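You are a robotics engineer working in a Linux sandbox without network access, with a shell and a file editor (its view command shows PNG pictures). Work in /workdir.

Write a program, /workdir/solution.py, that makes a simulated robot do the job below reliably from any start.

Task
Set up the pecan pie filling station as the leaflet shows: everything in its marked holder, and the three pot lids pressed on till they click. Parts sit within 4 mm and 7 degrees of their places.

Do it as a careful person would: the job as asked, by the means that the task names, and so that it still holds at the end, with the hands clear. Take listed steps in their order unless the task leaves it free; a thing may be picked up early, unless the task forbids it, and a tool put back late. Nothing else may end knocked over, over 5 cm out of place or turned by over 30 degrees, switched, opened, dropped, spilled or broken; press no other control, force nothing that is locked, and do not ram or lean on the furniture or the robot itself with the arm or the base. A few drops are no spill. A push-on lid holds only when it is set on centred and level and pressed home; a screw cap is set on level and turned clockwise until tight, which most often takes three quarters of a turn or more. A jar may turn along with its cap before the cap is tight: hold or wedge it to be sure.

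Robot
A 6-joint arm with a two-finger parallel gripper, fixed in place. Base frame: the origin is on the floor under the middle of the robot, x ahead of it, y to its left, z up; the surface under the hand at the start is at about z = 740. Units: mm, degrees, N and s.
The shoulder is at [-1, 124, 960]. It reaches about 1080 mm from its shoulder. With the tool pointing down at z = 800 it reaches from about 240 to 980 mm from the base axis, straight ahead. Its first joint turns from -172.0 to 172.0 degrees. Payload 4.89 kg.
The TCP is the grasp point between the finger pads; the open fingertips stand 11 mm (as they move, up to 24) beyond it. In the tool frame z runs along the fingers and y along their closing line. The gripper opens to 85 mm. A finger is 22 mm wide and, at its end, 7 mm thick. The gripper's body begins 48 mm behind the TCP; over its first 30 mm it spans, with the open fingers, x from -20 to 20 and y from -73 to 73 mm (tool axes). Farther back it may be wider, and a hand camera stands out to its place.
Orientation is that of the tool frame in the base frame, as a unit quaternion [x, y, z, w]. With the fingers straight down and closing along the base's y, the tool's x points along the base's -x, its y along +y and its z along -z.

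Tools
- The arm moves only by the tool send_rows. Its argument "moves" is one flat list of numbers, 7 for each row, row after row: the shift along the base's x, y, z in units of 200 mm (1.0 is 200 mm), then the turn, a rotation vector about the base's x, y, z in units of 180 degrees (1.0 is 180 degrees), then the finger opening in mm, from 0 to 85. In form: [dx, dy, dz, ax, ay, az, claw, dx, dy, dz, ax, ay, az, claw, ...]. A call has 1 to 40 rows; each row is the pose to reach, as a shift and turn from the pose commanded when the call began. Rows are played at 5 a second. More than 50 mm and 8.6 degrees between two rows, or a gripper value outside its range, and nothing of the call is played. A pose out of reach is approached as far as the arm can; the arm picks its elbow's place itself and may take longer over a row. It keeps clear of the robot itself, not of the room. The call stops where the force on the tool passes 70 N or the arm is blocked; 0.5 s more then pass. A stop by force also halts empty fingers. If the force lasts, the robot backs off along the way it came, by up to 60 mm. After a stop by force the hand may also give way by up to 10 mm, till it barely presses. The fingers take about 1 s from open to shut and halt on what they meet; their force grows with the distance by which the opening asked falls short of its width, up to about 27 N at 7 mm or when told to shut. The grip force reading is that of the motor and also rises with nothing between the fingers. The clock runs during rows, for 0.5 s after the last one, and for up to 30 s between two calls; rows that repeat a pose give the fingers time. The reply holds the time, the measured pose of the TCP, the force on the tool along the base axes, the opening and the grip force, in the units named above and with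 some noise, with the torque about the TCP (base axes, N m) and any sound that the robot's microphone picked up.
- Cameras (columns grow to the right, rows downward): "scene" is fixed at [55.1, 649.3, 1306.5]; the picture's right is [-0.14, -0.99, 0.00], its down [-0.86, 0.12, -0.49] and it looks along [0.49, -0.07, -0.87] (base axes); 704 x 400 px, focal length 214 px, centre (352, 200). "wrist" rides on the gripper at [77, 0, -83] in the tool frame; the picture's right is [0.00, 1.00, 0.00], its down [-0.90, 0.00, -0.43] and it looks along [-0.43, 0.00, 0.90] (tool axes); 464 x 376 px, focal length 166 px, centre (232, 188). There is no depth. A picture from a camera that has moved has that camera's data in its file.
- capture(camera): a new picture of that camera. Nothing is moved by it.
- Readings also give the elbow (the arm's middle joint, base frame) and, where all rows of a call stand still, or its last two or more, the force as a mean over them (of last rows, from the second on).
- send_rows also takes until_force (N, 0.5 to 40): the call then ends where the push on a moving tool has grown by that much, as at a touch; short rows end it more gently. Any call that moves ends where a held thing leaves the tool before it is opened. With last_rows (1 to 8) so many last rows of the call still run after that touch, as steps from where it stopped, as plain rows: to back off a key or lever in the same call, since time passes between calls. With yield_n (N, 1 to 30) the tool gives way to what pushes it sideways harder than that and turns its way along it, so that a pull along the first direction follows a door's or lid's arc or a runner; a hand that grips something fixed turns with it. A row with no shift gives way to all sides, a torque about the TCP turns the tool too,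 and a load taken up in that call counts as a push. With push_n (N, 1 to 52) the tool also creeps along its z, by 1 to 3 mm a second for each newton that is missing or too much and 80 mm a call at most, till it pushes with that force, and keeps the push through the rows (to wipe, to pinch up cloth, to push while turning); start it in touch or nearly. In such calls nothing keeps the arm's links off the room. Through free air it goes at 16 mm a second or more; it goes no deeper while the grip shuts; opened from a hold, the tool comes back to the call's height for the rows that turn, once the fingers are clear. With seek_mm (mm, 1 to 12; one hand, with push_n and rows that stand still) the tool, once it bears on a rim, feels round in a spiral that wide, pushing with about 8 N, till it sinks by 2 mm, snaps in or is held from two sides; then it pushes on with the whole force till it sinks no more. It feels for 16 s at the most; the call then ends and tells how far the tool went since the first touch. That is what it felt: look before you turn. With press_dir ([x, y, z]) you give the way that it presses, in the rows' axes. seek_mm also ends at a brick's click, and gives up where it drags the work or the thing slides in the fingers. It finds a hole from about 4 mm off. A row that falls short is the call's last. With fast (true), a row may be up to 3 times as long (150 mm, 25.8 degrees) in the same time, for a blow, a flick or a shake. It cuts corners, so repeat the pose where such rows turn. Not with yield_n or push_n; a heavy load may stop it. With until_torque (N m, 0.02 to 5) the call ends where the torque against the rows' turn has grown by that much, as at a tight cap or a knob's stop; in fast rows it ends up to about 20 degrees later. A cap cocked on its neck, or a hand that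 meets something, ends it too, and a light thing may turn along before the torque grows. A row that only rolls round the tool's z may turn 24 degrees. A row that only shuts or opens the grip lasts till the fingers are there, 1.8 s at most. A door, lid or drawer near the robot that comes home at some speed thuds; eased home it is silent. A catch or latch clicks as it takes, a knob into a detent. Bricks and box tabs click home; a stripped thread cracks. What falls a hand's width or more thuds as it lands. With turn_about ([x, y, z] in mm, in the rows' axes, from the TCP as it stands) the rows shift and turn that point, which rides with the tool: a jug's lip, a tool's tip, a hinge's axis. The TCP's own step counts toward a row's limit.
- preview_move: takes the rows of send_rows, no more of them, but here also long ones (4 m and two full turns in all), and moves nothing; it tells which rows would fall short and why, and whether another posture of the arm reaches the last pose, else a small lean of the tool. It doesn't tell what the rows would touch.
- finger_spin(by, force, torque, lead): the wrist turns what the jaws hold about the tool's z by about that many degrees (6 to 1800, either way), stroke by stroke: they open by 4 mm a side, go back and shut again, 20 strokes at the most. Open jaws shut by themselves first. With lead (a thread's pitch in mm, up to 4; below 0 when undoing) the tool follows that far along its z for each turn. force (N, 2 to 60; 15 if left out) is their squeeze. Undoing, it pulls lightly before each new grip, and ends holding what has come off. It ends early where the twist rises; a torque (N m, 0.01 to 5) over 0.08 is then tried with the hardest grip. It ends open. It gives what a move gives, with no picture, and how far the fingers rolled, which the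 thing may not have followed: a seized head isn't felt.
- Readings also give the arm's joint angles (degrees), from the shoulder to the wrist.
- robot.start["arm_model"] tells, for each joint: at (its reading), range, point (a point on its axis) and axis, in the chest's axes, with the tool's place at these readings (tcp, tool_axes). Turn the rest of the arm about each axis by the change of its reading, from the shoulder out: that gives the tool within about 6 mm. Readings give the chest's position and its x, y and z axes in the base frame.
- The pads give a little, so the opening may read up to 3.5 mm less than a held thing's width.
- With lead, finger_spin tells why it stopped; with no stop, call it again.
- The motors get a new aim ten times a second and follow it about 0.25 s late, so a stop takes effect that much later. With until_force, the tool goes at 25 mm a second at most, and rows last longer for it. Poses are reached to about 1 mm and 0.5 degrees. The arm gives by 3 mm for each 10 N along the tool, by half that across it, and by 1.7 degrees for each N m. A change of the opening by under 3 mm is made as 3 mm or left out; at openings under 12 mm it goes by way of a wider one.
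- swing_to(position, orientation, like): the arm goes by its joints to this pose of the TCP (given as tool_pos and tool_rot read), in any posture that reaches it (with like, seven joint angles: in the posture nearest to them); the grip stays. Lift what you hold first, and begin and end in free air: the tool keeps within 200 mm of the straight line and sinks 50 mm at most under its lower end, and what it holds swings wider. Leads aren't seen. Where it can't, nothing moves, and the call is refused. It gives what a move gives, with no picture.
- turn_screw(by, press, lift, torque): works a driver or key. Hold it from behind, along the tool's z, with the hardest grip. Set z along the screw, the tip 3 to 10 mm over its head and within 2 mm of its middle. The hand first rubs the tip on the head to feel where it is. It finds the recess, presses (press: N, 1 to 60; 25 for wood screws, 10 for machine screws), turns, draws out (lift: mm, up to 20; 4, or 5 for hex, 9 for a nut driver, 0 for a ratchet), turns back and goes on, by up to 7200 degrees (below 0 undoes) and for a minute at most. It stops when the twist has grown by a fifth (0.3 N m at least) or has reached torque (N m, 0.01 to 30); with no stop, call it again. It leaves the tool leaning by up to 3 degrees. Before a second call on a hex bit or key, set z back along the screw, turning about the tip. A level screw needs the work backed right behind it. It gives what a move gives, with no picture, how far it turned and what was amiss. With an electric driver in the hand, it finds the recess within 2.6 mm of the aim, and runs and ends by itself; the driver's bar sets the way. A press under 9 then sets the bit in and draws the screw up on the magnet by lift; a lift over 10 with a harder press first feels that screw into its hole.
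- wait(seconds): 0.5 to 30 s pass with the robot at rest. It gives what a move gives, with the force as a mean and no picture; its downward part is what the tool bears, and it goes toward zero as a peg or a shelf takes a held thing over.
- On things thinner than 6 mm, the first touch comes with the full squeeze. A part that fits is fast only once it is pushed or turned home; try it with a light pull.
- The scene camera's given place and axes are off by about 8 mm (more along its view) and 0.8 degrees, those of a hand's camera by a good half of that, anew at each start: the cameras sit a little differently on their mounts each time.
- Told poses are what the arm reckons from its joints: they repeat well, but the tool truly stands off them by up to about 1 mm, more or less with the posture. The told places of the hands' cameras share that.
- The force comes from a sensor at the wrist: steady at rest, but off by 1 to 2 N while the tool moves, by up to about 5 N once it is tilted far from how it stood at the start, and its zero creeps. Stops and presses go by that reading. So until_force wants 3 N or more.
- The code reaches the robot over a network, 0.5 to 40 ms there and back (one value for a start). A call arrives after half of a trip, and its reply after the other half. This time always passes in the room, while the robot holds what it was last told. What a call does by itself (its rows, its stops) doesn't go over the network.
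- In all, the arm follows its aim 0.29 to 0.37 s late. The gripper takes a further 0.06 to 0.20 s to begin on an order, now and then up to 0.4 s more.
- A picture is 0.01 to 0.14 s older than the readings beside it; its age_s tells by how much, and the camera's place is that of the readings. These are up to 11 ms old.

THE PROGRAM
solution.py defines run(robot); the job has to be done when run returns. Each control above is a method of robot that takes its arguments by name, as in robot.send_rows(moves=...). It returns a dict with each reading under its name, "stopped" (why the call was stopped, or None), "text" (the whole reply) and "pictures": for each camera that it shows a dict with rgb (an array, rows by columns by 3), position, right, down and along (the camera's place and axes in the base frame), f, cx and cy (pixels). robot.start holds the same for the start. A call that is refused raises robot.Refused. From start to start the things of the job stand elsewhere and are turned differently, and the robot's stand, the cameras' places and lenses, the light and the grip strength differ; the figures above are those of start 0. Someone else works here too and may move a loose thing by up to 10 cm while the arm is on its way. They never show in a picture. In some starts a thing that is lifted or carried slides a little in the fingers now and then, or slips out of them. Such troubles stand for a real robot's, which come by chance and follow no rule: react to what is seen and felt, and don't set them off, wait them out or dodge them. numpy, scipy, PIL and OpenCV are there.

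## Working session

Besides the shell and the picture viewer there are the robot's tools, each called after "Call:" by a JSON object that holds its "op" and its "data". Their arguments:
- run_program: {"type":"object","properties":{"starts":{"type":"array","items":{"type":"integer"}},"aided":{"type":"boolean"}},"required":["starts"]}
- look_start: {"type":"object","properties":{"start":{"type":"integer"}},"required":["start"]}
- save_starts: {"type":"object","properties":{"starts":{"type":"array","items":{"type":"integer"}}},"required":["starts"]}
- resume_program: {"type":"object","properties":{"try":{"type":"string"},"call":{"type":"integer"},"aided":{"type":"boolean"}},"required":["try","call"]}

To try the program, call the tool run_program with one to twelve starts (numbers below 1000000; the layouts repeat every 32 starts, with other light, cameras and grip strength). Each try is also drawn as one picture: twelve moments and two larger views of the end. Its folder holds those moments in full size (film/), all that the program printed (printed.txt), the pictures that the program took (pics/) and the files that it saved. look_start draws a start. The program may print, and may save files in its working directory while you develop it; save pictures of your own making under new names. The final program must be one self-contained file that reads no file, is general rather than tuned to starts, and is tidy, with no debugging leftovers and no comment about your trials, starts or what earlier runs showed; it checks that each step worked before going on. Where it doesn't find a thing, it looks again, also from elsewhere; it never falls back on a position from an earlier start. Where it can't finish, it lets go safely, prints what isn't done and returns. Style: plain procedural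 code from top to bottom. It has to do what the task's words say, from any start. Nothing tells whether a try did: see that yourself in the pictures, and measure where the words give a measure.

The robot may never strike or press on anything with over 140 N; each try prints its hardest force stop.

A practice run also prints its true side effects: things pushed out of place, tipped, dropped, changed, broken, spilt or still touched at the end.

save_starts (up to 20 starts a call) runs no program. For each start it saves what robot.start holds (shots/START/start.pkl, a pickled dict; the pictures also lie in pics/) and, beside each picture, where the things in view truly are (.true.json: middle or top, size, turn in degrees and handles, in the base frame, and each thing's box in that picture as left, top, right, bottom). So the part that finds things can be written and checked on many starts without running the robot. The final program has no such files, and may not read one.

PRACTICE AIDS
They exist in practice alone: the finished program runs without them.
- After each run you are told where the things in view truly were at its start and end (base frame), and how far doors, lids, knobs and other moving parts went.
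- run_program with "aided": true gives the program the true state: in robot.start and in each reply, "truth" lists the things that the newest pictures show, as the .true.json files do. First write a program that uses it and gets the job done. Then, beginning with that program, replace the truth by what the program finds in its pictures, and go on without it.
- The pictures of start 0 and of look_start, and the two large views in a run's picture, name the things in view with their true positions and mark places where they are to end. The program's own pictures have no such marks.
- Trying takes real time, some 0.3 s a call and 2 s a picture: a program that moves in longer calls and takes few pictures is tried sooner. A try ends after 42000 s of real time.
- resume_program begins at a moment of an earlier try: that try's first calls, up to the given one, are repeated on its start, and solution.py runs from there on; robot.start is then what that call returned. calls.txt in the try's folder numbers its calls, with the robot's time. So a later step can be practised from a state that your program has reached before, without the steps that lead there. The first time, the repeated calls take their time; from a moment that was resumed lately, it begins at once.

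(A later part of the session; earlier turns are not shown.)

```bash
cd /workdir && ls && ls runs && wc -l src/*.py dev/*.py && cat runs/012_start5/trace.txt | head -250
```

```text
dev
pics
runs
shots
solution.py
src
start0
view
002_start1
004_start20
005_start20
006_start20
007_start20
008_start20
009_start20
010_start20
011_start0
011_start1
011_start10
011_start11
011_start2
011_start3
011_start4
011_start5
011_start6
011_start7
011_start8
011_start9
012_start5
   199 src/1_shapes.py
   174 src/2_arm.py
   204 src/3_camera.py
   200 src/4_find.py
   386 src/5_handle.py
    96 src/6_run.py
    40 dev/base.py
    25 dev/col.py
    15 dev/collect.py
    22 dev/det.py
    15 dev/det2.py
    24 dev/gt.py
    12 dev/kin.py
     9 dev/lay.py
    23 dev/leaf.py
    50 dev/log.py
    12 dev/m.py
    18 dev/mont.py
    50 dev/off.py
    65 dev/pf.py
    31 dev/side.py
    38 dev/sor.py
    85 dev/trayfit.py
    25 dev/trayfit2.py
    15 dev/v.py
    19 dev/z.py
  1852 total
  25.8 c15 v6 calibrate [-4.  -4.2 -4.3  0.2 -0.2 -0.3] [0.88, 3090.72, 0.31] z 751.6 
  58.9 c23 v10 calibrate [-4.1 -4.6 -4.3  0.1 -0.1 -0.3] [0.88, 6923.4, 0.29] z 751.4 
  64.4 c25 v11 still_there bowl True [0.69, 309.14, 0.41] [true-me [-1.4  0.9  0.2] tilt 0] 
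  66.6 c27 v11 go_exactly err [0.6 0.3 0.5] 0.2 
  73.0 c30 v11 pick_up bowl True score 54 beta 13 tilt 13 open 36 width 4.8 grip 35.3 
  76.6 c32 v12 in hand 0.57 foot [-0.8 -4.6  2.7] turn [ 1.9 -0.3  0.1] width 4.8 tilt 1.7 [true-me [-1.6  0.8  1.3] tilt 3]
  76.6 c32 v12 seen_seat [ 0.1  0.  -0.1] [0.84, 971.95, 0.31] 
  79.3 c34 v12 go_exactly err [0.3 0.5 0.1] 0.2 
  81.5 c35 v12 creep True foot z 749.3 xy [473.6 506.3] F [0.5, -0.4, 1.3] 
  93.1 c41 v14 look_closely bowl [0.64, 699.68, 0.43] [472.5 506.2 788.8] tilt 0.2 az -58 [true-me [-0.5  0.8  0.2] tilt 0] 
  93.1 c41 v14 sits_well bowl True off [-1.3  1.5 -0.4] 
  93.1 c41 v14 try_step bowl True ----------------- 
  99.7 c45 v16 look_closely egg [0.91, 182.05, 0.16] [ 61.8 712.3 759.1] tilt 103.9 az 171 [true-me [-0.8 -0.3  0.9] tilt 104] 
 105.4 c47 v17 still_there egg True [1.0, 81.44, 0.14] [true-me [-1.2  0.1  0.9] tilt 104] 
 107.6 c49 v17 go_exactly err [ 0.   0.1 -0.7] 0.8 
 116.2 c52 v17 pick_up egg True score 45 beta 43 tilt 61 open 58 width 42.0 grip 17.7 
 127.3 c55 v18 in hand 0.66 foot [-0.3  0.2 -1.1] turn [ 0.1 -0.  -0. ] width 42.0 tilt 0.8 [true-me [ 0.1  0.2 -0.4] tilt 1]
 127.3 c55 v18 seen_seat [-0.5  0.4 -0.2] [0.79, 788.02, 0.35] 
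 132.1 c58 v18 creep True foot z 751.3 xy [610.2 239.2] F [-0.8, -1.1, 1.3] 
 144.9 c64 v20 look_closely egg [0.9, 159.35, 0.29] [612.8 239.9 779. ] tilt 6.2 az 46 [true-me [-0.8  0.1 -0. ] tilt 5] 
 144.9 c64 v20 sits_well egg 3 False off [ 2.   1.9 -0.8] 
 144.9 c64 v20 try_step egg 3 False ----------------- 
 148.6 c66 v21 still_there egg True [0.97, 70.48, 0.22] [true-me [-0.9  0.  -0. ] tilt 5] 
 150.8 c68 v21 go_exactly err [ 0.  -0.8  0.2] 0.3 
 158.7 c71 v21 pick_up egg True score 54 beta 0 tilt 6 open 58 width 41.5 grip 18.6 
 160.0 c73 v22 in hand 0.93 foot [-0.7  0.1  0.5] turn [-0.1  0.   0. ] width 41.5 tilt 0.1 [true-me [-0.5 -1.   0.6] tilt 1]
 160.0 c73 v22 seen_seat [ 0.1 -0.1 -0. ] [0.79, 262.17, 0.34] 
 164.7 c76 v22 creep True foot z 750.3 xy [611.  237.6] F [0.3, -0.3, 0.2] 
 178.2 c82 v24 look_closely egg [0.98, 146.61, 0.22] [610.5 235.1 779.2] tilt 4.7 az -134 [true-me [-0.5  0.9 -0.2] tilt 5] 
 178.2 c82 v24 sits_well egg 3 True off [-0.4 -2.9 -0.6] 
 178.2 c82 v24 try_step egg 3 True ----------------- 
 185.2 c86 v26 look_closely egg [0.99, 185.1, 0.17] [277.3 634.7 760.5] tilt 90.9 az 106 [true-me [-1.3  0.3 -0.5] tilt 89] 
 190.9 c88 v27 still_there egg True [0.98, 83.06, 0.26] [true-me [-1.1  0.  -0.5] tilt 89] 
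 193.2 c90 v27 go_exactly err [-0.4  0.4 -0.1] 0.2 
 202.2 c93 v27 pick_up egg True score 46 beta 43 tilt 48 open 58 width 41.3 grip 18.2 
 208.7 c95 v28 in hand 0.71 foot [-0.5 -0.1  0.4] turn [ 0.2 -0.  -0.2] width 41.3 tilt 0.4 [true-me [0.  0.2 0.3] tilt 3]
 208.7 c95 v28 seen_seat [-0.1  0.  -0. ] [0.85, 620.9, 0.3] 
 211.1 c97 v28 go_exactly err [-0.1  0.6  0.2] 0.0 
 213.5 c98 v28 creep True foot z 751.1 xy [554.4 291.3] F [0.9, 0.7, 3.2] 
 224.9 c104 v30 look_closely egg [0.98, 157.87, 0.27] [554.7 292.7 779.3] tilt 5.6 az 108 [true-me [-0.7  0.3 -0.3] tilt 5] 
 224.9 c104 v30 sits_well egg 2 False off [ 0.3  2.2 -0.5] 
 224.9 c104 v30 try_step egg 2 False ----------------- 
 229.1 c106 v31 still_there egg True [1.0, 71.6, 0.19] [true-me [-0.4  0.3 -0.3] tilt 5] 
 231.3 c108 v31 go_exactly err [-0.6  0.2  0.3] 0.5 
 238.5 c111 v31 pick_up egg True score 54 beta 0 tilt 6 open 58 width 42.5 grip 25.0 
 239.7 c113 v32 in hand 0.81 foot [-0.5  0.   0.7] turn [-0.1  0.   0. ] width 42.5 tilt 0.2 [true-me [ 0.7 -0.6  1. ] tilt 2]
 239.7 c113 v32 seen_seat [-0.1 -0.  -0.1] [0.82, 556.13, 0.35] 
 244.4 c116 v32 creep True foot z 750.0 xy [555.1 290.8] F [-0.2, -0.5, 0.3] 
 257.6 c122 v34 look_closely egg [0.94, 150.15, 0.27] [554.9 287.6 779.5] tilt 5.5 az -104 [true-me [-0.9  0.4 -0.5] tilt 6] 
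 257.6 c122 v34 sits_well egg 2 True off [ 0.5 -2.8 -0.3] 
 257.6 c122 v34 try_step egg 2 True ----------------- 
 264.4 c126 v36 look_closely egg [0.96, 183.63, 0.2] [108.8 612.7 759.7] tilt 95.6 az 47 [true-me [-0.8 -0.7  0.3] tilt 95] 
 269.6 c128 v37 still_there egg True [1.0, 92.62, 0.11] [true-me [-0.  -0.2  0.3] tilt 95] 
 271.8 c130 v37 go_exactly err [-1.   0.3  0.5] 0.3 
 278.9 c133 v37 pick_up egg True score 51 beta -100 tilt 4 open 62 width 46.1 grip 18.7 
 284.2 c135 v38 in hand 0.67 foot [-1.4 -0.3  0.8] turn [ 0.1 -0.1  0.1] width 46.1 tilt 98.2 [true-me [-0.9 -0.7  0.9] tilt 98]
 284.2 c135 v38 seen_seat [0. 0. 0.] [0.46, 87.63, 0.48] 
 288.1 c138 v38 creep True foot z 763.1 xy [152.8 799.6] F [-0.2, -0.2, 0.1] 
 291.5 c140 v38 try_step egg 1 False ----------------- 
 298.3 c144 v40 look_closely egg [0.94, 192.32, 0.24] [147.7 771.3 759.5] tilt 98.2 az -99 [true-me [-0.7 -0.3 -0.5] tilt 98] 
 303.6 c146 v41 still_there egg True [0.89, 74.1, 0.21] [true-me [-0.9 -1.1 -0.5] tilt 98] 
 305.8 c148 v41 go_exactly err [0.2 0.4 0.3] 0.3 
 314.1 c151 v41 pick_up egg True score 27 beta -63 tilt 35 open 58 width 42.0 grip 18.5 
 321.0 c153 v42 in hand 0.95 foot [-0.1 -0.   1. ] turn [0.  0.1 0. ] width 42.0 tilt 0.2 [true-me [-1.   0.1  2.1] tilt 1]
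 321.0 c153 v42 seen_seat [-0.3  0.1 -0.1] [0.82, 735.06, 0.33] 
 323.3 c155 v42 go_exactly err [0.1 0.5 0.6] 0.2 
 325.8 c156 v42 creep True foot z 749.1 xy [497.9 342.7] F [-0.1, 0.9, 3.6] 
 341.1 c162 v44 look_closely egg [0.98, 149.06, 0.25] [498.2 339.7 779.6] tilt 5.6 az -88 [true-me [-0.2  0.3 -0.6] tilt 7] 
 341.1 c162 v44 sits_well egg 1 False off [ 0.2 -3.2 -0.2] 
 341.1 c162 v44 try_step egg 1 False ----------------- 
 344.2 c164 v45 still_there egg True [1.0, 70.7, 0.28] [true-me [-0.4  0.3 -0.6] tilt 7] 
 346.5 c166 v45 go_exactly err [ 0.6 -0.  -0.3] 0.4 
 354.1 c169 v45 pick_up egg True score 55 beta 0 tilt 6 open 58 width 41.3 grip 16.7 
 355.2 c171 v46 in hand 0.74 foot [-1.   0.1  0. ] turn [-0.2  0.   0. ] width 41.3 tilt 0.2 [true-me [ 0.1  0.1 -0.1] tilt 0]
 355.2 c171 v46 seen_seat [-0.   0.1 -0.1] [0.82, 689.58, 0.34] 
 357.6 c173 v46 go_exactly err [-0.   0.9 -0.1] 0.2 
 359.9 c174 v46 creep True foot z 751.3 xy [497.8 343.8] F [-0.1, 0.4, 0.2] 
 372.4 c180 v48 look_closely egg [0.97, 158.53, 0.29] [499.9 344.4 779.4] tilt 5.6 az 32 [true-me [-0.9  0.6 -0.4] tilt 4] 
 372.4 c180 v48 sits_well egg 1 False off [ 1.9  1.5 -0.4] 
 372.4 c180 v48 try_step egg 1 False ----------------- 
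 375.6 c182 v49 still_there egg True [1.0, 71.53, 0.23] [true-me [-0.9  1.1 -0.4] tilt 4] 
 377.9 c184 v49 go_exactly err [ 0.2 -0.1 -0.5] 0.2 
 385.5 c187 v49 pick_up egg True score 54 beta 0 tilt 6 open 58 width 42.5 grip 18.4 
 386.6 c189 v50 in hand 0.91 foot [-0.5  0.1  1.1] turn [-0.1  0.1  0. ] width 42.5 tilt 0.4 [true-me [-0.1 -0.9  0.9] tilt 2]
 386.6 c189 v50 seen_seat [-0.1  0.2 -0. ] [0.82, 643.11, 0.34] 
 391.4 c192 v50 creep True foot z 750.1 xy [497.9 342.4] F [0.0, 0.3, 0.3] 
 403.2 c198 v52 look_closely egg [0.99, 147.44, 0.23] [497.6 340.3 779.7] tilt 2.9 az -121 [true-me [-0.6  0.7 -0.7] tilt 4] 
 403.2 c198 v52 sits_well egg 1 True off [-0.4 -2.5 -0.1] 
 403.2 c198 v52 try_step egg 1 True ----------------- 
 406.8 c200 v53 still_there syrup True [0.87, 159.55, 0.29] [true-me [-0.9 -0.2 -0.5] tilt 0] 
 409.0 c202 v53 go_exactly err [ 0.   0.9 -0.1] 0.4 
 415.2 c205 v53 pick_up syrup True score 57 beta 0 tilt 0 open 39 width 23.5 grip 38.5 
 418.7 c207 v54 in hand 0.95 foot [-0.4  0.6  0.3] turn [-0.3  0.2 -0. ] width 23.5 tilt 0.5 [true-me [-0.7 -0.6  0.3] tilt 0]
 418.7 c207 v54 seen_seat [0.2 0.3 0. ] [0.87, 785.23, 0.26] 
 423.1 c209 v54 creep True foot z 750.4 xy [629.3 436.2] F [-0.4, -0.3, -2.7] 
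 435.5 c215 v56 look_closely syrup [0.84, 316.47, 0.31] [629.1 436.3 818.5] tilt 0.2 az 47 [true-me [-0.1 -0.3 -0.5] tilt 0] 
 435.5 c215 v56 sits_well syrup True off [ 0.  -0.5 -0.4] 
 435.5 c215 v56 try_step syrup True ----------------- 
 438.8 c217 v57 still_there bourbon True [0.84, 140.73, 0.32] [true-me [-0.8 -0.3  0.2] tilt 0] 
 441.0 c219 v57 go_exactly err [-0.6 -0.1 -0.4] 0.4 
 447.2 c222 v57 pick_up bourbon True score 57 beta 0 tilt 0 open 38 width 22.8 grip 38.9 
 450.2 c224 v58 in hand 0.84 foot [-0.2 -0.2  0.1] turn [ 0.1  0.1 -0. ] width 22.8 tilt 0.3 [true-me [-0.6 -0.5  0.3] tilt 0]
 450.2 c224 v58 seen_seat [0.1 0.3 0. ] [0.86, 743.58, 0.27] 
 452.5 c226 v58 go_exactly err [ 0.9  0.3 -0.3] 0.3 
 455.6 c227 v58 creep True foot z 750.7 xy [696.3 376.3] F [0.1, 0.0, 0.2] 
 468.8 c233 v60 look_closely bourbon [0.84, 268.74, 0.3] [695.9 375.9 806.4] tilt 0.3 az 16 [true-me [-0.9  0.1  0.6] tilt 0] 
 468.8 c233 v60 sits_well bourbon True off [ 1.   0.4 -0.8] 
 468.8 c233 v60 try_step bourbon True ----------------- 
 472.4 c235 v61 still_there sugar True [0.81, 112.38, 0.28] [true-me [-1.   0.7  0. ] tilt 0] 
 474.7 c237 v61 go_exactly err [-0.4 -0.4  0.3] 0.2 
 482.3 c240 v61 pick_up sugar True score 52 beta 0 tilt 0 open 69 width 54.0 grip 38.1 
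 488.1 c242 v62 in hand 0.80 foot [-0.1  0.  -0.5] turn [-0.  -0.1  0. ] width 54.0 tilt 0.2 [true-me [ 0.  -0.5 -0.7] tilt 0]
 488.1 c242 v62 seen_seat [-0.  -0.1  0. ] [0.89, 319.82, 0.24] 
 490.4 c244 v62 go_exactly err [-0.1  0.4  0.3] 0.2 
 493.0 c245 v62 creep True foot z 751.5 xy [549.6 398.5] F [0.0, 0.2, -0.2] 
 503.2 c251 v64 look_closely sugar [0.85, 204.11, 0.25] [549.5 397.9 792.7] tilt 0.3 az 168 [true-me [-0.5  0.1  0.3] tilt 0] 
 503.2 c251 v64 sits_well sugar True off [ 0.5  0.2 -0.7] 
 503.2 c251 v64 try_step sugar True ----------------- 
 506.8 c253 v65 still_there pecans True [0.82, 116.09, 0.26] [true-me [-0.3  0.3  0. ] tilt 0] 
 509.0 c255 v65 go_exactly err [ 0.5 -0.5  0.2] 0.2 
 516.2 c258 v65 pick_up pecans True score 51 beta 15 tilt 15 open 69 width 54.0 grip 38.4 
 520.7 c260 v66 in hand 0.71 foot [ 0.2  0.  -0.3] turn [-0.  -0.7 -0. ] width 53.5 tilt 0.5 [true-me [-0.3  0.5 -0.1] tilt 0]
 520.7 c260 v66 seen_seat [ 0. -0. -0.] [0.84, 715.66, 0.3] 
 523.0 c262 v66 go_exactly err [ 0.   0.2 -0.7] 0.2 
 525.7 c263 v66 creep True foot z 751.6 xy [605.6 345.6] F [-0.1, 0.4, 0.1] 
 538.7 c269 v68 look_closely pecans [0.82, 204.49, 0.25] [606.3 346.1 792.6] tilt 0.1 az 3 [true-me [-0.3 -0.1  0.4] tilt 0] 
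 538.7 c269 v68 sits_well pecans True off [ 0.9  0.7 -0.8] 
 538.7 c269 v68 try_step pecans True ----------------- 
 541.8 c271 v69 still_there chocolate True [0.87, 112.39, 0.25] [true-me [-1.3  0.4  0. ] tilt 0] 
 551.0 c276 v69 pick_up chocolate True score 56 beta 0 tilt 0 open 69 width 53.5 grip 37.6 
 554.2 c278 v70 in hand 0.72 foot [0.3 0.  0.7] turn [-0.   0.4  0. ] width 53.5 tilt 0.5 [true-me [-0.3 -0.5  0.4] tilt 0]
 554.2 c278 v70 seen_seat [-0.   0.1  0. ] [0.82, 266.44, 0.3] 
 556.5 c280 v70 go_exactly err [0.8 0.1 0.2] 0.2 
 559.2 c281 v70 creep True foot z 750.7 xy [661.5 293.3] F [-0.3, -0.1, -0.2] 
 572.6 c287 v72 look_closely chocolate [0.81, 201.94, 0.28] [662.3 292.8 792.5] tilt 0.2 az 75 [true-me [-0.3  0.2  0.5] tilt 0] 
 572.6 c287 v72 sits_well chocolate True off [ 0.4 -0.2 -0.9] 
 572.6 c287 v72 try_step chocolate True ----------------- 
 575.4 c289 v73 still_there lid True [0.99, 98.66, 0.3] [true-me [-1.  -0.2  0. ] tilt 0] 
 577.6 c291 v73 go_exactly err [ 0.5 -0.1 -0.2] 0.2 
 583.4 c294 v73 pick_up lid True score 55 beta 0 tilt 0 open 73 width 58.1 grip 37.7 
 587.1 c296 v74 in hand 0.85 foot [-0.6 -0.   1.2] turn [0.1 0.5 0. ] width 58.1 tilt 0.7 [true-me [ 0.5 -0.   1.8] tilt 0]
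 587.1 c296 v74 seen_seat [-0.1  0.3 -0. ] [0.76, 562.29, 0.35] 
 591.5 c299 v74 creep True foot z 826.7 xy [549.5 398.7] F [-1.5, 0.5, 0.6] 
 599.2 c304 v74 go_exactly err [ 0.4 -0.6 -0.1] 0.3 
 604.2 c307 !! None ['heard: snap'] [549.8 398.2 864.6] [-4.2, -1.5, 13.6] 24.0
 606.1 c308 v74 press_lid True 
 616.8 c312 v76 look_closely lid [0.92, 182.31, 0.24] [550.2 398.3 834.1] tilt 1.5 az 64 [true-me [-0.2 -0.3 -0.1] tilt 0] 
 616.8 c312 v76 sits_well sugar lid True off [0.8 0.4 0.4] 
 616.8 c312 v76 try_step sugar lid True ----------------- 
 620.1 c314 v77 still_there lid True [0.97, 98.61, 0.34] [true-me [-1.3 -0.6  0. ] tilt 0] 
 622.3 c316 v77 go_exactly err [ 0.3 -0.1  0.5] 0.1 
 628.8 c319 v77 pick_up lid True score 57 beta 0 tilt 0 open 73 width 58.3 grip 38.9 
 632.5 c321 v78 in hand 0.70 foot [-0.4 -0.   0.7] turn [ 0.1 -0.1  0. ] width 58.3 tilt 0.3 [true-me [0.4 0.2 0.2] tilt 0]
 632.5 c321 v78 seen_seat [0.1 0.1 0. ] [0.82, 475.2, 0.3] 
 636.7 c324 v78 creep True foot z 827.4 xy [606.3 345.9] F [-1.1, 0.3, 0.5] 
 647.3 c331 !! None ['heard: snap'] [606.2 346.2 864.6] [-4.4, -0.8, 13.3] 24.5
 649.2 c332 v78 press_lid True 
 658.8 c336 v80 look_closely lid [0.96, 182.58, 0.2] [606.2 345.7 834.2] tilt 1.7 az 44 [true-me [-0.2  0.3 -0.2] tilt 0] 
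 658.8 c336 v80 sits_well pecans lid True off [-0.2 -0.4  0.6] 
 658.8 c336 v80 try_step pecans lid True ----------------- 
 662.5 c338 v81 still_there lid True [0.92, 98.63, 0.37] [true-me [-0.9 -0.4  0. ] tilt 0] 
 664.7 c340 v81 go_exactly err [-0.4  0.7 -0.2] 0.3 
 670.5 c343 v81 pick_up lid True score 57 beta 0 tilt 0 open 73 width 57.6 grip 38.1 
 674.7 c345 v82 in hand 0.77 foot [-0.4 -0.   1.2] turn [ 0.1 -0.8 -0. ] width 57.6 tilt 1.0 [true-me [ 0.3 -0.4  1.5] tilt 0]
 674.7 c345 v82 seen_seat [0.  0.1 0. ] [0.8, 300.76, 0.3] 
 677.0 c347 v82 go_exactly err [ 0.2 -0.5 -0.5] 0.2 
 678.9 c348 v82 creep True foot z 827.1 xy [662.2 292.8] F [-0.5, -0.3, 0.4] 
 685.9 c353 v82 go_exactly err [ 0.  -0.2  0.6] 0.2 
 692.6 c357 !! None ['heard: snap'] [662.6 293.  864.7] [-4.2, -1.2, 16.8] 24.0
 694.4 c358 v82 press_lid True 
 704.3 c362 v84 look_closely lid [0.95, 181.8, 0.27] [662.6 292.7 834.2] tilt 1.5 az 19 [true-me [-0.6  0.3 -0.2] tilt 0] 
 704.3 c362 v84 sits_well chocolate lid True off [ 0.3 -0.2  0.7] 
 704.3 c362 v84 try_step chocolate lid True ----------------- 
 710.1 c366 v86 look_closely whisk [0.88, 181.69, 0.24] [374.8 309.2 762. ] tilt 84.0 az -44 [true-me [ 0.2  0.8 -3. ] tilt 86] 
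 714.2 c368 v87 still_there whisk True [0.85, 141.28, 0.35] [true-me [-0.5  1.2 -3. ] tilt 86] 
 716.4 c370 v87 go_exactly err [ 0.1 -0.2 -0.7] 0.2 
 723.2 c373 v87 pick_up whisk True score 53 beta 56 tilt 28 open 36 width 22.1 grip 38.8 
 728.2 c375 v88 in hand 0.86 foot [ 0.9  0.1 -1. ] turn [-0.1  1.2  0.1] width 22.1 tilt 1.4 [true-me [ 1.2 -1.  -0.8] tilt 2]
 728.2 c375 v88 seen_seat [-0.1  0.   0. ] [0.77, 257.07, 0.36] 
 730.5 c377 v88 go_exactly err [-0.5  0.6 -0.2] 0.2 
 734.2 c378 v88 creep True foot z 752.1 xy [348.7 471.3] F [-1.1, -0.5, 2.1] 
 745.6 c384 v90 look_closely whisk [0.65, 103.01, 0.44] [347.7 468.4 861.3] tilt 4.2 az -128 [true-me [1.3 2.6 3.7] tilt 0] 
 745.6 c384 v90 sits_well whisk False off [-1.3 -2.1 -3.6] 
 745.6 c384 v90 try_step whisk False ----------------- 
 752.3 c386 v91 still_there whisk True [0.54, 83.16, 0.45] [true-me [0.9 2.9 3.7] tilt 0] 
 754.5 c388 v91 go_exactly err [0.4 0.2 0.4] 0.3 
 762.7 c391 v91 pick_up whisk True score 54 beta 56 tilt 59 open 36 width 22.1 grip 38.5 
 763.8 c393 v92 in hand 0.79 foot [-0.3 -0.6 -3. ] turn [ 0.3  0.  -0.3] width 22.1 tilt 0.6 [true-me [4.6 2.3 1.4] tilt 4]
 763.8 c393 v92 seen_seat [-0.  0.  0.] [0.88, 292.32, 0.29] 
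 766.2 c395 v92 go_exactly err [ 0.2 -0.8 -0.8] 0.2 
 768.0 c396 v92 creep True foot z 779.6 xy [350.1 470.5] F [-0.1, 0.8, 1.5] 
 769.5 c398 v93 in hand 0.76 foot [ 0.1  0.3 -2.9] turn [-0.1  0.   0.2] width 22.1 tilt 0.3 [true-me [ 6.4  2.4 -0.8] tilt 4]
 769.5 c398 v93 seen_seat [-0.1  0.   0. ] [0.84, 296.2, 0.32] 
 771.8 c400 v93 go_exactly err [0.3 0.6 0.2] 0.6 
 775.3 c401 v93 creep True foot z 754.4 xy [347.6 469.9] F [-2.8, 0.3, 0.9] 
 785.4 c407 v95 look_closely whisk [0.58, 111.43, 0.4] [349.3 470.5 873. ] tilt 0.8 az -9 [true-me [-1.3 -0.5 -8. ] tilt 0] 
 785.4 c407 v95 sits_well whisk False off [0.3 0.  8.1] 
 785.4 c407 v95 try_step whisk False ----------------- 
 791.2 c409 v96 still_there whisk True [0.73, 96.91, 0.26] [true-me [-1.3 -0.2 -8. ] tilt 0] 
 793.4 c411 v96 go_exactly err [ 0.9  0.4 -0.3] 0.3 
 801.2 c414 v96 pick_up whisk True score 54 beta 56 tilt 55 open 36 width 22.1 grip 39.0 
 802.4 c416 v97 in hand 0.69 foot [ 3.7 -0.2  2.3] turn [ 0.1  0.1 -0.1] width 22.1 tilt 0.5 [true-me [-1.4 -0.9 -4.2] tilt 0]
 802.4 c416 v97 seen_seat [-0.  0.  0.] [0.86, 275.44, 0.28] 
 806.0 c419 v97 creep True foot z 785.9 xy [348.8 470.3] F [-0.2, 0.7, 1.3] 
 807.3 c421 v98 in hand 0.76 foot [ 3.1 -0.4  0.3] turn [ 0.2  0.7 -0.3] width 22.1 tilt 0.6 [true-me [-0.2 -0.4 -1.1] tilt 1]
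 807.3 c421 v98 seen_seat [-0. -0.  0.] [0.85, 271.84, 0.35] 
 809.6 c423 v98 go_exactly err [-0.6 -0.2  0.3] 0.2 
 811.1 c424 v98 creep True foot z 783.5 xy [348.3 469.9] F [-0.5, 0.9, 1.7] 
 812.4 c426 v99 in hand 0.80 foot [-0.3  0.4  0.3] turn [-0.2 -0.7  0.2] width 22.1 tilt 0.6 [true-me [ 0.1  0.3 -1.8] tilt 1]
 812.4 c426 v99 seen_seat [-0. -0.  0.] [0.87, 281.09, 0.33] 
 814.7 c428 v99 go_exactly err [0.4 0.1 0.4] 0.2 
 816.1 c429 v99 creep True foot z 784.9 xy [350.1 470.4] F [0.1, 1.0, 1.5] 
 817.4 c431 v100 in hand 0.79 foot [0.1 0.3 0.4] turn [-0.1 -0.5  0.1] width 22.1 tilt 0.7 [true-me [ 1.3  0.  -1.5] tilt 1]
 817.4 c431 v100 seen_seat [-0.1  0.  -0. ] [0.85, 283.7, 0.31] 
 823.4 c434 v100 creep True foot z 752.0 xy [348.4 470. ] F [0.1, 1.2, 2.8] 
 833.0 c440 v102 look_closely whisk [0.63, 106.39, 0.41] [347.4 468.5 861.4] tilt 4.0 az -142 [true-me [1.6 1.5 3.6] tilt 0] 
 833.0 c440 v102 sits_well whisk False off [-1.7 -2.  -3.5] 
 833.0 c440 v102 try_step whisk False ----------------- 
 839.0 c442 v103 still_there whisk True [0.77, 84.08, 0.27] [true-me [0.8 1.1 3.6] tilt 0] 
 841.2 c444 v103 go_exactly err [ 0.3  0.5 -0.6] 0.4 
 849.4 c447 v103 pick_up whisk True score 54 beta 56 tilt 60 open 36 width 21.6 grip 39.0 
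 850.5 c449 v104 in hand 0.87 foot [ 1.2 -0.6 -4.3] turn [ 0.3  0.9 -0.4] width 21.6 tilt 1.3 [true-me [3.5 2.1 1.9] tilt 4]
 850.5 c449 v104 seen_seat [-0.1  0.1  0. ] [0.81, 301.68, 0.34] 
 856.8 c452 v104 creep True foot z 749.4 xy [349.1 470.9] F [0.1, 1.4, 2.6] 
 867.2 c458 v106 look_closely whisk [0.65, 101.25, 0.43] [347.  468.9 860.6] tilt 3.2 az -135 [true-me [1.  1.1 4.4] tilt 0] 
 867.2 c458 v106 sits_well whisk False off [-2.  -1.6 -4.3] 
 867.2 c458 v106 try_step whisk False ----------------- 
 873.9 c460 v107 still_there whisk True [0.69, 82.37, 0.36] [true-me [1.3 1.6 4.4] tilt 0] 
 876.1 c462 v107 go_exactly err [-0.5 -0.5 -0.1] 0.2 
 884.3 c465 v107 pick_up whisk True score 54 beta 56 tilt 59 open 36 width 22.1 grip 38.6 
 885.4 c467 v108 in hand 0.72 foot [ 0.9 -0.5 -2.8] turn [ 0.2 -0.1 -0.3] width 22.1 tilt 0.5 [true-me [5.1 1.5 3.1] tilt 3]
 885.4 c467 v108 seen_seat [-0.  0.  0.] [0.87, 283.52, 0.31] 
 891.8 c470 v108 creep True foot z 748.4 xy [348. 470.] F [0.2, 0.6, 2.9] 
 901.4 c476 v110 look_closely whisk [0.59, 101.23, 0.45] [347.1 467.8 860.9] tilt 4.3 az -122 [true-me [0.9 2.2 4.1] tilt 0] 
 901.4 c476 v110 sits_well whisk False off [-1.9 -2.7 -4. ] 
 901.4 c476 v110 try_step whisk False ----------------- 
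```

```bash
cd /workdir && cat src/1_shapes.py src/2_arm.py
```

```text
"""Sets up the pecan pie filling station: bowl, eggs, bottles, pots, lids and whisk, in the leaflet's order.

Every thing has a model. The model is found in the wrist camera's pictures by its colours, fitted there by its
edges, and used to keep the hand clear of it. Lengths are in mm, angles in degrees and forces in N.
"""
from itertools import islice, product
from types import SimpleNamespace as Record

import cv2
import numpy as np
from scipy.ndimage import gaussian_filter1d
from scipy.spatial.transform import Rotation

TABLE = 740.0
TRAY_TOP = TABLE + 11.6
UP = np.array([0.0, 0.0, 1.0])
AXIS = np.array([60.0, 0.0, 960.0])      # where the arm's first two joints cross
CAMERA = np.array([77.0, 0.0, -83.0])    # the wrist camera in the tool's axes

state = Record()


class Trouble(Exception):
    """A step did not work out."""


# ---------------------------------------------------------------- vectors

def unit(v):
    v = np.asarray(v, float)
    return v / (np.linalg.norm(v, axis=-1, keepdims=True) + 1e-12)


def turn(axis, angle):
    return Rotation.from_rotvec(unit(axis) * np.radians(angle)).as_matrix()


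def heading(angle):
    return np.array([np.cos(np.radians(angle)), np.sin(np.radians(angle)), 0.0])


def bearing(v):
    return np.degrees(np.arctan2(v[1], v[0]))


def between(a, b):
    return np.degrees(np.arccos(np.clip(unit(a) @ unit(b), -1, 1)))


def wrap(angle):
    return (angle + 180) % 360 - 180


def swing(a, b):
    """The shortest rotation that takes direction a to direction b."""
    return turn(np.cross(a, b), between(a, b))


def axes(z, x):
    z = unit(z)
    x = unit(x - z * (z @ x))
    return np.column_stack([x, np.cross(z, x), z])


def pointing_down(yaw, pitch=0.0):
    """The tool's axes with the fingers down, or pitched away from the camera's side."""
    return turn(UP, yaw) @ turn([0, 1, 0], 180 - pitch)


# ---------------------------------------------------------------- models

def turned(rows, at=(0, 0, 0)):
    """A solid of revolution from rows of radius, height and the colour of the stretch that begins there."""
    profile = np.array([row[:2] for row in rows], float)
    size = profile.max(0)
    mirrored = profile - [[3, 0]] * (profile[:, :1] < 0.01)
    mask = np.zeros((int(size[1] * 4) + 240, int(size[0] * 4) + 120), np.uint8)
    cv2.fillPoly(mask, [np.round((mirrored + [0, 30]) * 64).astype(np.int32)], 1, shift=4)
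    field = (cv2.distanceTransform(1 - mask, cv2.DIST_L2, 5) - cv2.distanceTransform(mask, cv2.DIST_L2, 5)) / 4
    return Record(profile=profile, colours=[row[2] for row in rows[:-1]], field=field, at=np.array(at, float),
                  middle=at + UP * size[1] / 2, span=np.hypot(size[0], size[1] / 2))


def ring(at, radius, height, colour, taper=0.0):
    return turned([(radius - taper, 0, None), (radius - taper + 3, 0, colour), (radius + 3, height, colour),
                   (radius, height, colour), (radius - taper, 0, None)], at)


def slab(at, size, colour, lean=0.0):
    """A box whose top face, of that colour, has its middle at the given point."""
    rot = turn([1, 0, 0], lean)
    half = np.array(size) / 2
    return Record(profile=None, colour=colour, at=np.array(at, float), half=half, rot=rot,
                  middle=at - rot[:, 2] * half[2], span=np.linalg.norm(half))


def pot(label, filling):
    return [turned([(0, 0, None), (25, 0, 'clear'), (27, 3, 'clear'), (27, 44.2, label), (27, 66.5, 'clear'),
                    (27, 69, 'clear'), (24.3, 74, 'clear'), (24.3, 84, filling), (0, 84, None)])]


def egg():
    s = -np.cos(np.linspace(0, np.pi, 19))
    radius = 21.2 * np.sqrt(1 - s * s) * (1 - 0.134 * s + 0.02 * s * s)
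    return [turned([(r, 28.4 * (1 + z), 'shell') for r, z in zip(radius, s)])]


HOLDERS = {'bowl': ring((-110, 22, 0), 55.7, 6, 'black'),
           'egg 1': ring((18, -80, 0), 21, 14, 'grey'),
           'egg 2': ring((95, -80, 0), 21, 14, 'grey'),
           'egg 3': ring((172, -80, 0), 21, 14, 'grey'),
           'syrup': ring((50, 78, 0), 25, 22, 'brown'),
           'bourbon': ring((140, 78, 0), 18, 22, 'orange'),
           'sugar': ring((18, -5, 0), 28.2, 18, 'yellow'),
           'pecans': ring((95, -5, 0), 28.2, 18, 'green'),
           'chocolate': ring((172, -5, 0), 28.2, 18, 'blue'),
           'whisk': ring((-178, -88, 0), 12, 34, 'black')}

MODELS = {
    'tray': [slab((0, 0, 0), (418, 234, 12), 'white')] + list(HOLDERS.values()),
    'leaflet': [slab((0, -23, 131.5), (423, 296, 40), 'paper', lean=60.3), slab((0, 10, 12), (423, 180, 12), None)],
    'flat': [slab((0, 0, 3), (195, 60, 3), 'pulp')] + [ring((x, 0, 3), 21.5, 16, 'pulp', 5) for x in (-65, 0, 65)],
    'bowl': [turned([(0, 0, None), (43, 0, 'mirror'), (57, 10, 'mirror'), (67, 25, 'mirror'), (75, 45, 'mirror'),
                     (82, 70, 'mirror'), (89.3, 75.3, 'mirror'), (83, 75.5, 'steel'), (0, 75.5, None)])],
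    'egg': egg(),
    'syrup': [turned([(0, 0, None), (21.6, 0, 'syrup'), (24.1, 2, 'syrup'), (24.1, 29.3, 'cream'), (24.1, 87, 'syrup'),
                      (18.3, 95, 'syrup'), (10.2, 109, 'syrup'), (10.2, 121, None), (12.2, 121, 'cap'),
                      (12.2, 135, 'cap'), (0, 135, None)])],
    'bourbon': [turned([(0, 0, None), (14.7, 0, 'amber'), (16.8, 2, 'amber'), (16.8, 29.4, 'cream'),
                        (16.8, 64.6, 'amber'), (12.9, 78, 'amber'), (11.6, 82, 'amber'), (11.6, 98.7, 'black'),
                        (11.6, 111.5, 'black'), (0, 111.5, None)])],
    'sugar': pot('yellow', 'sugar'),
    'pecans': pot('green', 'pecans'),
    'chocolate': pot('blue', 'chocolate'),
    'lid': [turned([(0, 0, None), (28.7, 0, 'red'), (28.7, 14, 'red'), (0, 14, None)])],
    'whisk': [turned([(0, 0, None), (8.4, 0, 'black'), (10.6, 3, 'black'), (10.6, 91, 'black'), (8, 94, 'black'),
                      (5.5, 94, 'steel'), (5.5, 111, 'wire'), (15, 150, 'wire'), (26, 195, 'wire'), (20, 217, 'wire'),
                      (0, 227, None)])]}

FIXTURES = ('tray', 'leaflet', 'flat')


def new_thing(kind, pos, rot):
    return Record(kind=kind, pos=np.array(pos, float), rot=np.array(rot, float), place=None)


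def part_distance(part, points):
    """How far points in the thing's own axes lie outside one of its parts."""
    if part.profile is None:
        beyond = np.abs((points - part.middle) @ part.rot) - part.half
        return np.linalg.norm(np.maximum(beyond, 0), axis=1) + np.minimum(beyond.max(1), 0)
    points = points - part.at
    row, column = (points[:, 2] + 30) * 4, np.hypot(points[:, 0], points[:, 1]) * 4
    i = np.clip(row + 0.5, 0, part.field.shape[0] - 1).astype(int)
    j = np.minimum(column + 0.5, part.field.shape[1] - 1).astype(int)
    return part.field[i, j] + np.maximum(np.hypot(row - i, column - j) - 1, 0) / 4


def distance(points, things, limit):
    """How far each point lies from the nearest of the things, up to a limit."""
    flat = points.reshape(-1, 3)
    result = np.full(len(flat), float(limit))
    if not len(flat):
        return result.reshape(points.shape[:-1])
    low, high, square = flat.min(0), flat.max(0), (flat * flat).sum(1)
    for thing in things:
        for part in MODELS[thing.kind]:
            middle, span = thing.pos + thing.rot @ part.middle, part.span + limit
            if np.linalg.norm(middle - np.clip(middle, low, high)) < span:
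                near = np.flatnonzero(square - 2 * flat @ middle < span * span - middle @ middle)
                result[near] = np.minimum(result[near], part_distance(part, (flat[near] - thing.pos) @ thing.rot))
    return result.reshape(points.shape[:-1])


def on_profile(part, t, angle):
    """Points of a solid of revolution; t counts along the rows of its profile."""
    rows = np.arange(len(part.profile))
    r, z = np.interp(t, rows, part.profile[:, 0]), np.interp(t, rows, part.profile[:, 1])
    return part.at + np.column_stack([r * np.cos(angle), r * np.sin(angle), z])


def skin(thing, step=6.0):
    """Points all over a round thing."""
    part = MODELS[thing.kind][0]
    run = np.r_[0, np.cumsum(np.hypot(*np.diff(part.profile, axis=0).T))]
    t = np.r_[np.arange(len(run)), np.interp(np.arange(0, run[-1], step * 1.5), run, np.arange(len(run)))]
    count = int(part.profile[:, 0].max() * 6.3 / step / 4 + 1) * 4
    points = on_profile(part, np.repeat(t, count), np.tile(np.arange(count) * 2 * np.pi / count, len(t)))
    return thing.pos + points @ thing.rot.T


def middle_of(thing):
    return thing.pos + thing.rot @ MODELS[thing.kind][0].middle


def tilt_of(thing):
    return between(thing.rot[:, 2], UP)


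# ---------------------------------------------------------------- the hand and the arm

def fingertip(opening):
    """How far the fingertips stand beyond the TCP."""
    return np.interp(opening, [0, 30, 43, 55, 70, 85], [24.2, 23.5, 22.2, 20.2, 16.5, 11])


def hand_boxes(opening):
    """The hand as boxes in the tool's axes: lower corner, upper corner and the room that each one wants."""
    tip, y = fingertip(opening), opening / 2
    finger = [((-11, y, tip - 12), (11, y + 7.5, tip), 1.5), ((-11, y, tip - 38), (11, y + 12, tip - 12), 2.5),
              ((-14, y, tip - 48), (14, y + 20, tip - 38), 4), ((-20, y - 6, -55), (20, y + 31, tip - 48), 5),
              ((-20, 30, -100), (20, max(y + 31, 62), -55), 5)]
    other = [((a[0], -b[1], a[2]), (b[0], -a[1], b[2]), room) for a, b, room in finger]
    return finger + other + [((-20, -42, -80), (20, 42, -48), 4), ((-36, -42, -200), (36, 42, -80), 6),
                             ((-56, -17, -122), (-32, 17, -85), 6), ((36, -10, -130), (66, 10, -105), 6),
                             ((63, -15, -118), (99, 15, -85), 6)]


def hand_points(opening):
    """Points on the hand's faces in the tool's axes, and the room that each one wants."""
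    opening = round(opening)
    if opening not in state.hands:
        points, rooms = [], []
        for low, high, room in hand_boxes(opening):
            lines = [np.linspace(a, b, int((b - a) / (3.5 * room)) + 2) for a, b in zip(low, high)]
            grid = np.stack(np.meshgrid(*lines), -1).reshape(-1, 3)
            grid = grid[(np.isclose(grid, low) | np.isclose(grid, high)).any(1)]
            points.append(grid)
            rooms.append(np.full(len(grid), room))
        state.hands[opening] = np.vstack(points), np.concatenate(rooms)
    return state.hands[opening]


def posture(pos, rot):
    """The last joint's angle and points along the arm's middle for a pose of the tool; None if out of reach."""
    tool = rot[:, 2]
    wrist = pos - 242 * tool - AXIS
    if np.hypot(*wrist[:2]) < 230:
        return None
    out = heading(bearing(wrist) - np.degrees(np.arcsin(133.3 / np.hypot(*wrist[:2]))))
    side = np.array([-out[1], out[0], 0])
    droop = np.arctan2(-tool @ out, -tool[2])
    link = np.cos(droop) * out - np.sin(droop) * UP
    knuckle = wrist - 99.7 * link
    x, z = knuckle @ out, knuckle[2]
    if not 250 < np.hypot(x, z) < 808 or abs(tool @ side) > 0.92 or x < 120:
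        return None
    bend = np.arccos((x * x + z * z - 425 ** 2 - 392.2 ** 2) / (2 * 425 * 392.2))
    lift = np.arctan2(x, z) - np.arctan2(392.2 * np.sin(bend), 425 + 392.2 * np.cos(bend))
    roll = np.degrees(np.arctan2(rot[:, 0] @ np.cross(link, tool), rot[:, 0] @ -link))
    if abs(roll) > 170 or not -60 < np.degrees(lift + bend - droop) < 265:
        return None
    elbow, end = 425 * (np.sin(lift) * out + np.cos(lift) * UP), x * out + z * UP
    forearm = np.linspace(elbow, end, 6)
    return roll, AXIS + np.vstack([forearm, (end + knuckle) / 2, knuckle, knuckle + 20 * side, wrist, wrist + 50 * tool])


def clearance(poses, opening, things, load=None, limit=25.0):
    """For each pose, the room to spare round the arm, the hand and its load (points in the tool's axes)."""
    arms = [posture(*pose) for pose in poses]
    result = np.full(len(poses), -999.0)
    able = [i for i, arm in enumerate(arms) if arm]
    if able:
        points, rooms = hand_points(opening)
        if load is not None:
            points, rooms = np.vstack([points, load]), np.r_[rooms, np.zeros(len(load))]
        hand = np.array([poses[i][0] + points @ poses[i][1].T for i in able])
        arm = np.array([arms[i][1] for i in able])
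        gaps = np.minimum(distance(hand, things, limit + 6) - rooms, 8 * (hand[..., 2] - TABLE - rooms + 0.5))
        arm_gaps = np.minimum(distance(arm, things, limit + 70), arm[..., 2] - TABLE) - 70
        result[able] = np.minimum(np.minimum(gaps.min(1), arm_gaps.min(1)), limit)
    return result


def line(start, end, long_way=False, step=45.0, angle=8.0):
    """Poses at even steps from one pose to another: the fingers swing over and the hand rolls round them."""
    (p0, r0), (p1, r1) = start, end
    yaw0, yaw1 = (bearing(-(swing(r[:, 2], -UP) @ r)[:, 0]) for r in (r0, r1))
    roll = wrap(yaw1 - yaw0)
    if long_way:
        roll -= 360 * np.sign(roll)
    count = int(max(np.linalg.norm(p1 - p0) / step, (abs(roll) + 1.2 * between(r0[:, 2], r1[:, 2])) / angle)) + 1
    return [(p0 + (p1 - p0) * f, swing(-UP, r0[:, 2] * (1 - f) + r1[:, 2] * f) @ pointing_down(yaw0 + roll * f))
            for f in np.arange(1, count + 1) / count]


def note(reply):
    """Keeps the readings of a reply; a held thing goes along with the tool."""
    state.reply = reply
    state.tool = np.array(reply['tool_pos'], float), Rotation.from_quat(reply['tool_rot']).as_matrix()
    if state.held:
        pos, rot = state.tool
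        state.held.pos, state.held.rot = pos + rot @ state.in_hand[0], rot @ state.in_hand[1]


def play(poses, opening=None, **options):
    """Sends the tool through the poses. Returns why it was stopped, or None."""
    state.opening = state.opening if opening is None else opening
    for first in range(0, len(poses), 40):
        pos, rot = state.aim
        rows = [[*(p - pos) / 200, *Rotation.from_matrix(r @ rot.T).as_rotvec() / np.pi, state.opening]
                for p, r in poses[first:first + 40]]
        note(state.robot.send_rows(moves=[float(value) for row in rows for value in row], **options))
        if state.reply['stopped']:
            state.aim = state.tool
            return state.reply['stopped']
        state.aim = poses[first:first + 40][-1]
    return None


def move(poses, opening=None):
    stopped = play(poses + poses[-1:], opening)
    if stopped:
        raise Trouble('the arm was stopped: ' + stopped)


def shift(by, step=20.0):
    move(line(state.aim, (state.aim[0] + by, state.aim[1]), step=step))


def set_fingers(opening):
    if play([state.aim] * 2, opening):
        raise Trouble('the fingers were stopped')


def others(*but):
    return [thing for thing in state.things if not any(thing is one for one in but)]


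def load_points():
    return (skin(state.held) - state.tool[0]) @ state.tool[1] if state.held else None


def route(goal, opening):
    """The lowest way to a pose that keeps well clear of everything: straight, or up, across and down."""
    things, load = others(state.held), load_points()
    start = state.aim
    ends = clearance([start, goal], opening, things, load)
    best, best_gap = None, -3.0
    for rise in (None, 0, 20, 40, 60, 90, 120, 160, 200, 250, 300):
        corners = [start, goal]
        if rise is not None:
            height = max(start[0][2], goal[0][2]) + rise
            corners[1:1] = [(np.r_[pos[:2], height], rot) for pos, rot in corners]
        legs = [(a, b) for a, b in zip(corners, corners[1:])
                if np.linalg.norm(a[0] - b[0]) > 0.01 or not np.allclose(a[1], b[1], atol=1e-4)]
        for long_way in (False, True):
            across = [long_way and not np.allclose(a[1], b[1], atol=1e-4) for a, b in legs]
            poses = [start] + [pose for leg, way in zip(legs, across) for pose in line(*leg, way, 14, 6)]
            arms = [posture(*pose) for pose in poses[1:]]
            if not all(arms) or any(abs(a[0] - b[0]) > 40 for a, b in zip(arms, arms[1:])):
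                continue
            wanted = np.full(len(poses), 20.0)
            for end, gap in zip((start, goal), ends):
                away = np.array([np.hypot(*(p - end[0])[:2]) + 1.5 * between(r[:, 0], end[1][:, 0]) for p, r in poses])
                wanted = np.minimum(wanted, np.clip(gap, -6, 3) - 1 + away / 3)
            gap = (clearance(poses, opening, things, load) - wanted)[1:].min(initial=0)
            if gap > best_gap:
                step = 35 if state.held else 46
                best, best_gap = [pose for leg, way in zip(legs, across) for pose in line(*leg, way, step)], gap
            if gap >= 0:
                return best or [goal]
            break
    return best


def travel(goal, opening=None):
    poses = route(goal, max(state.reply['opening'], opening or 0))
    if poses is None:
        raise Trouble('there is no clear way for the arm')
    move(poses, opening)
```

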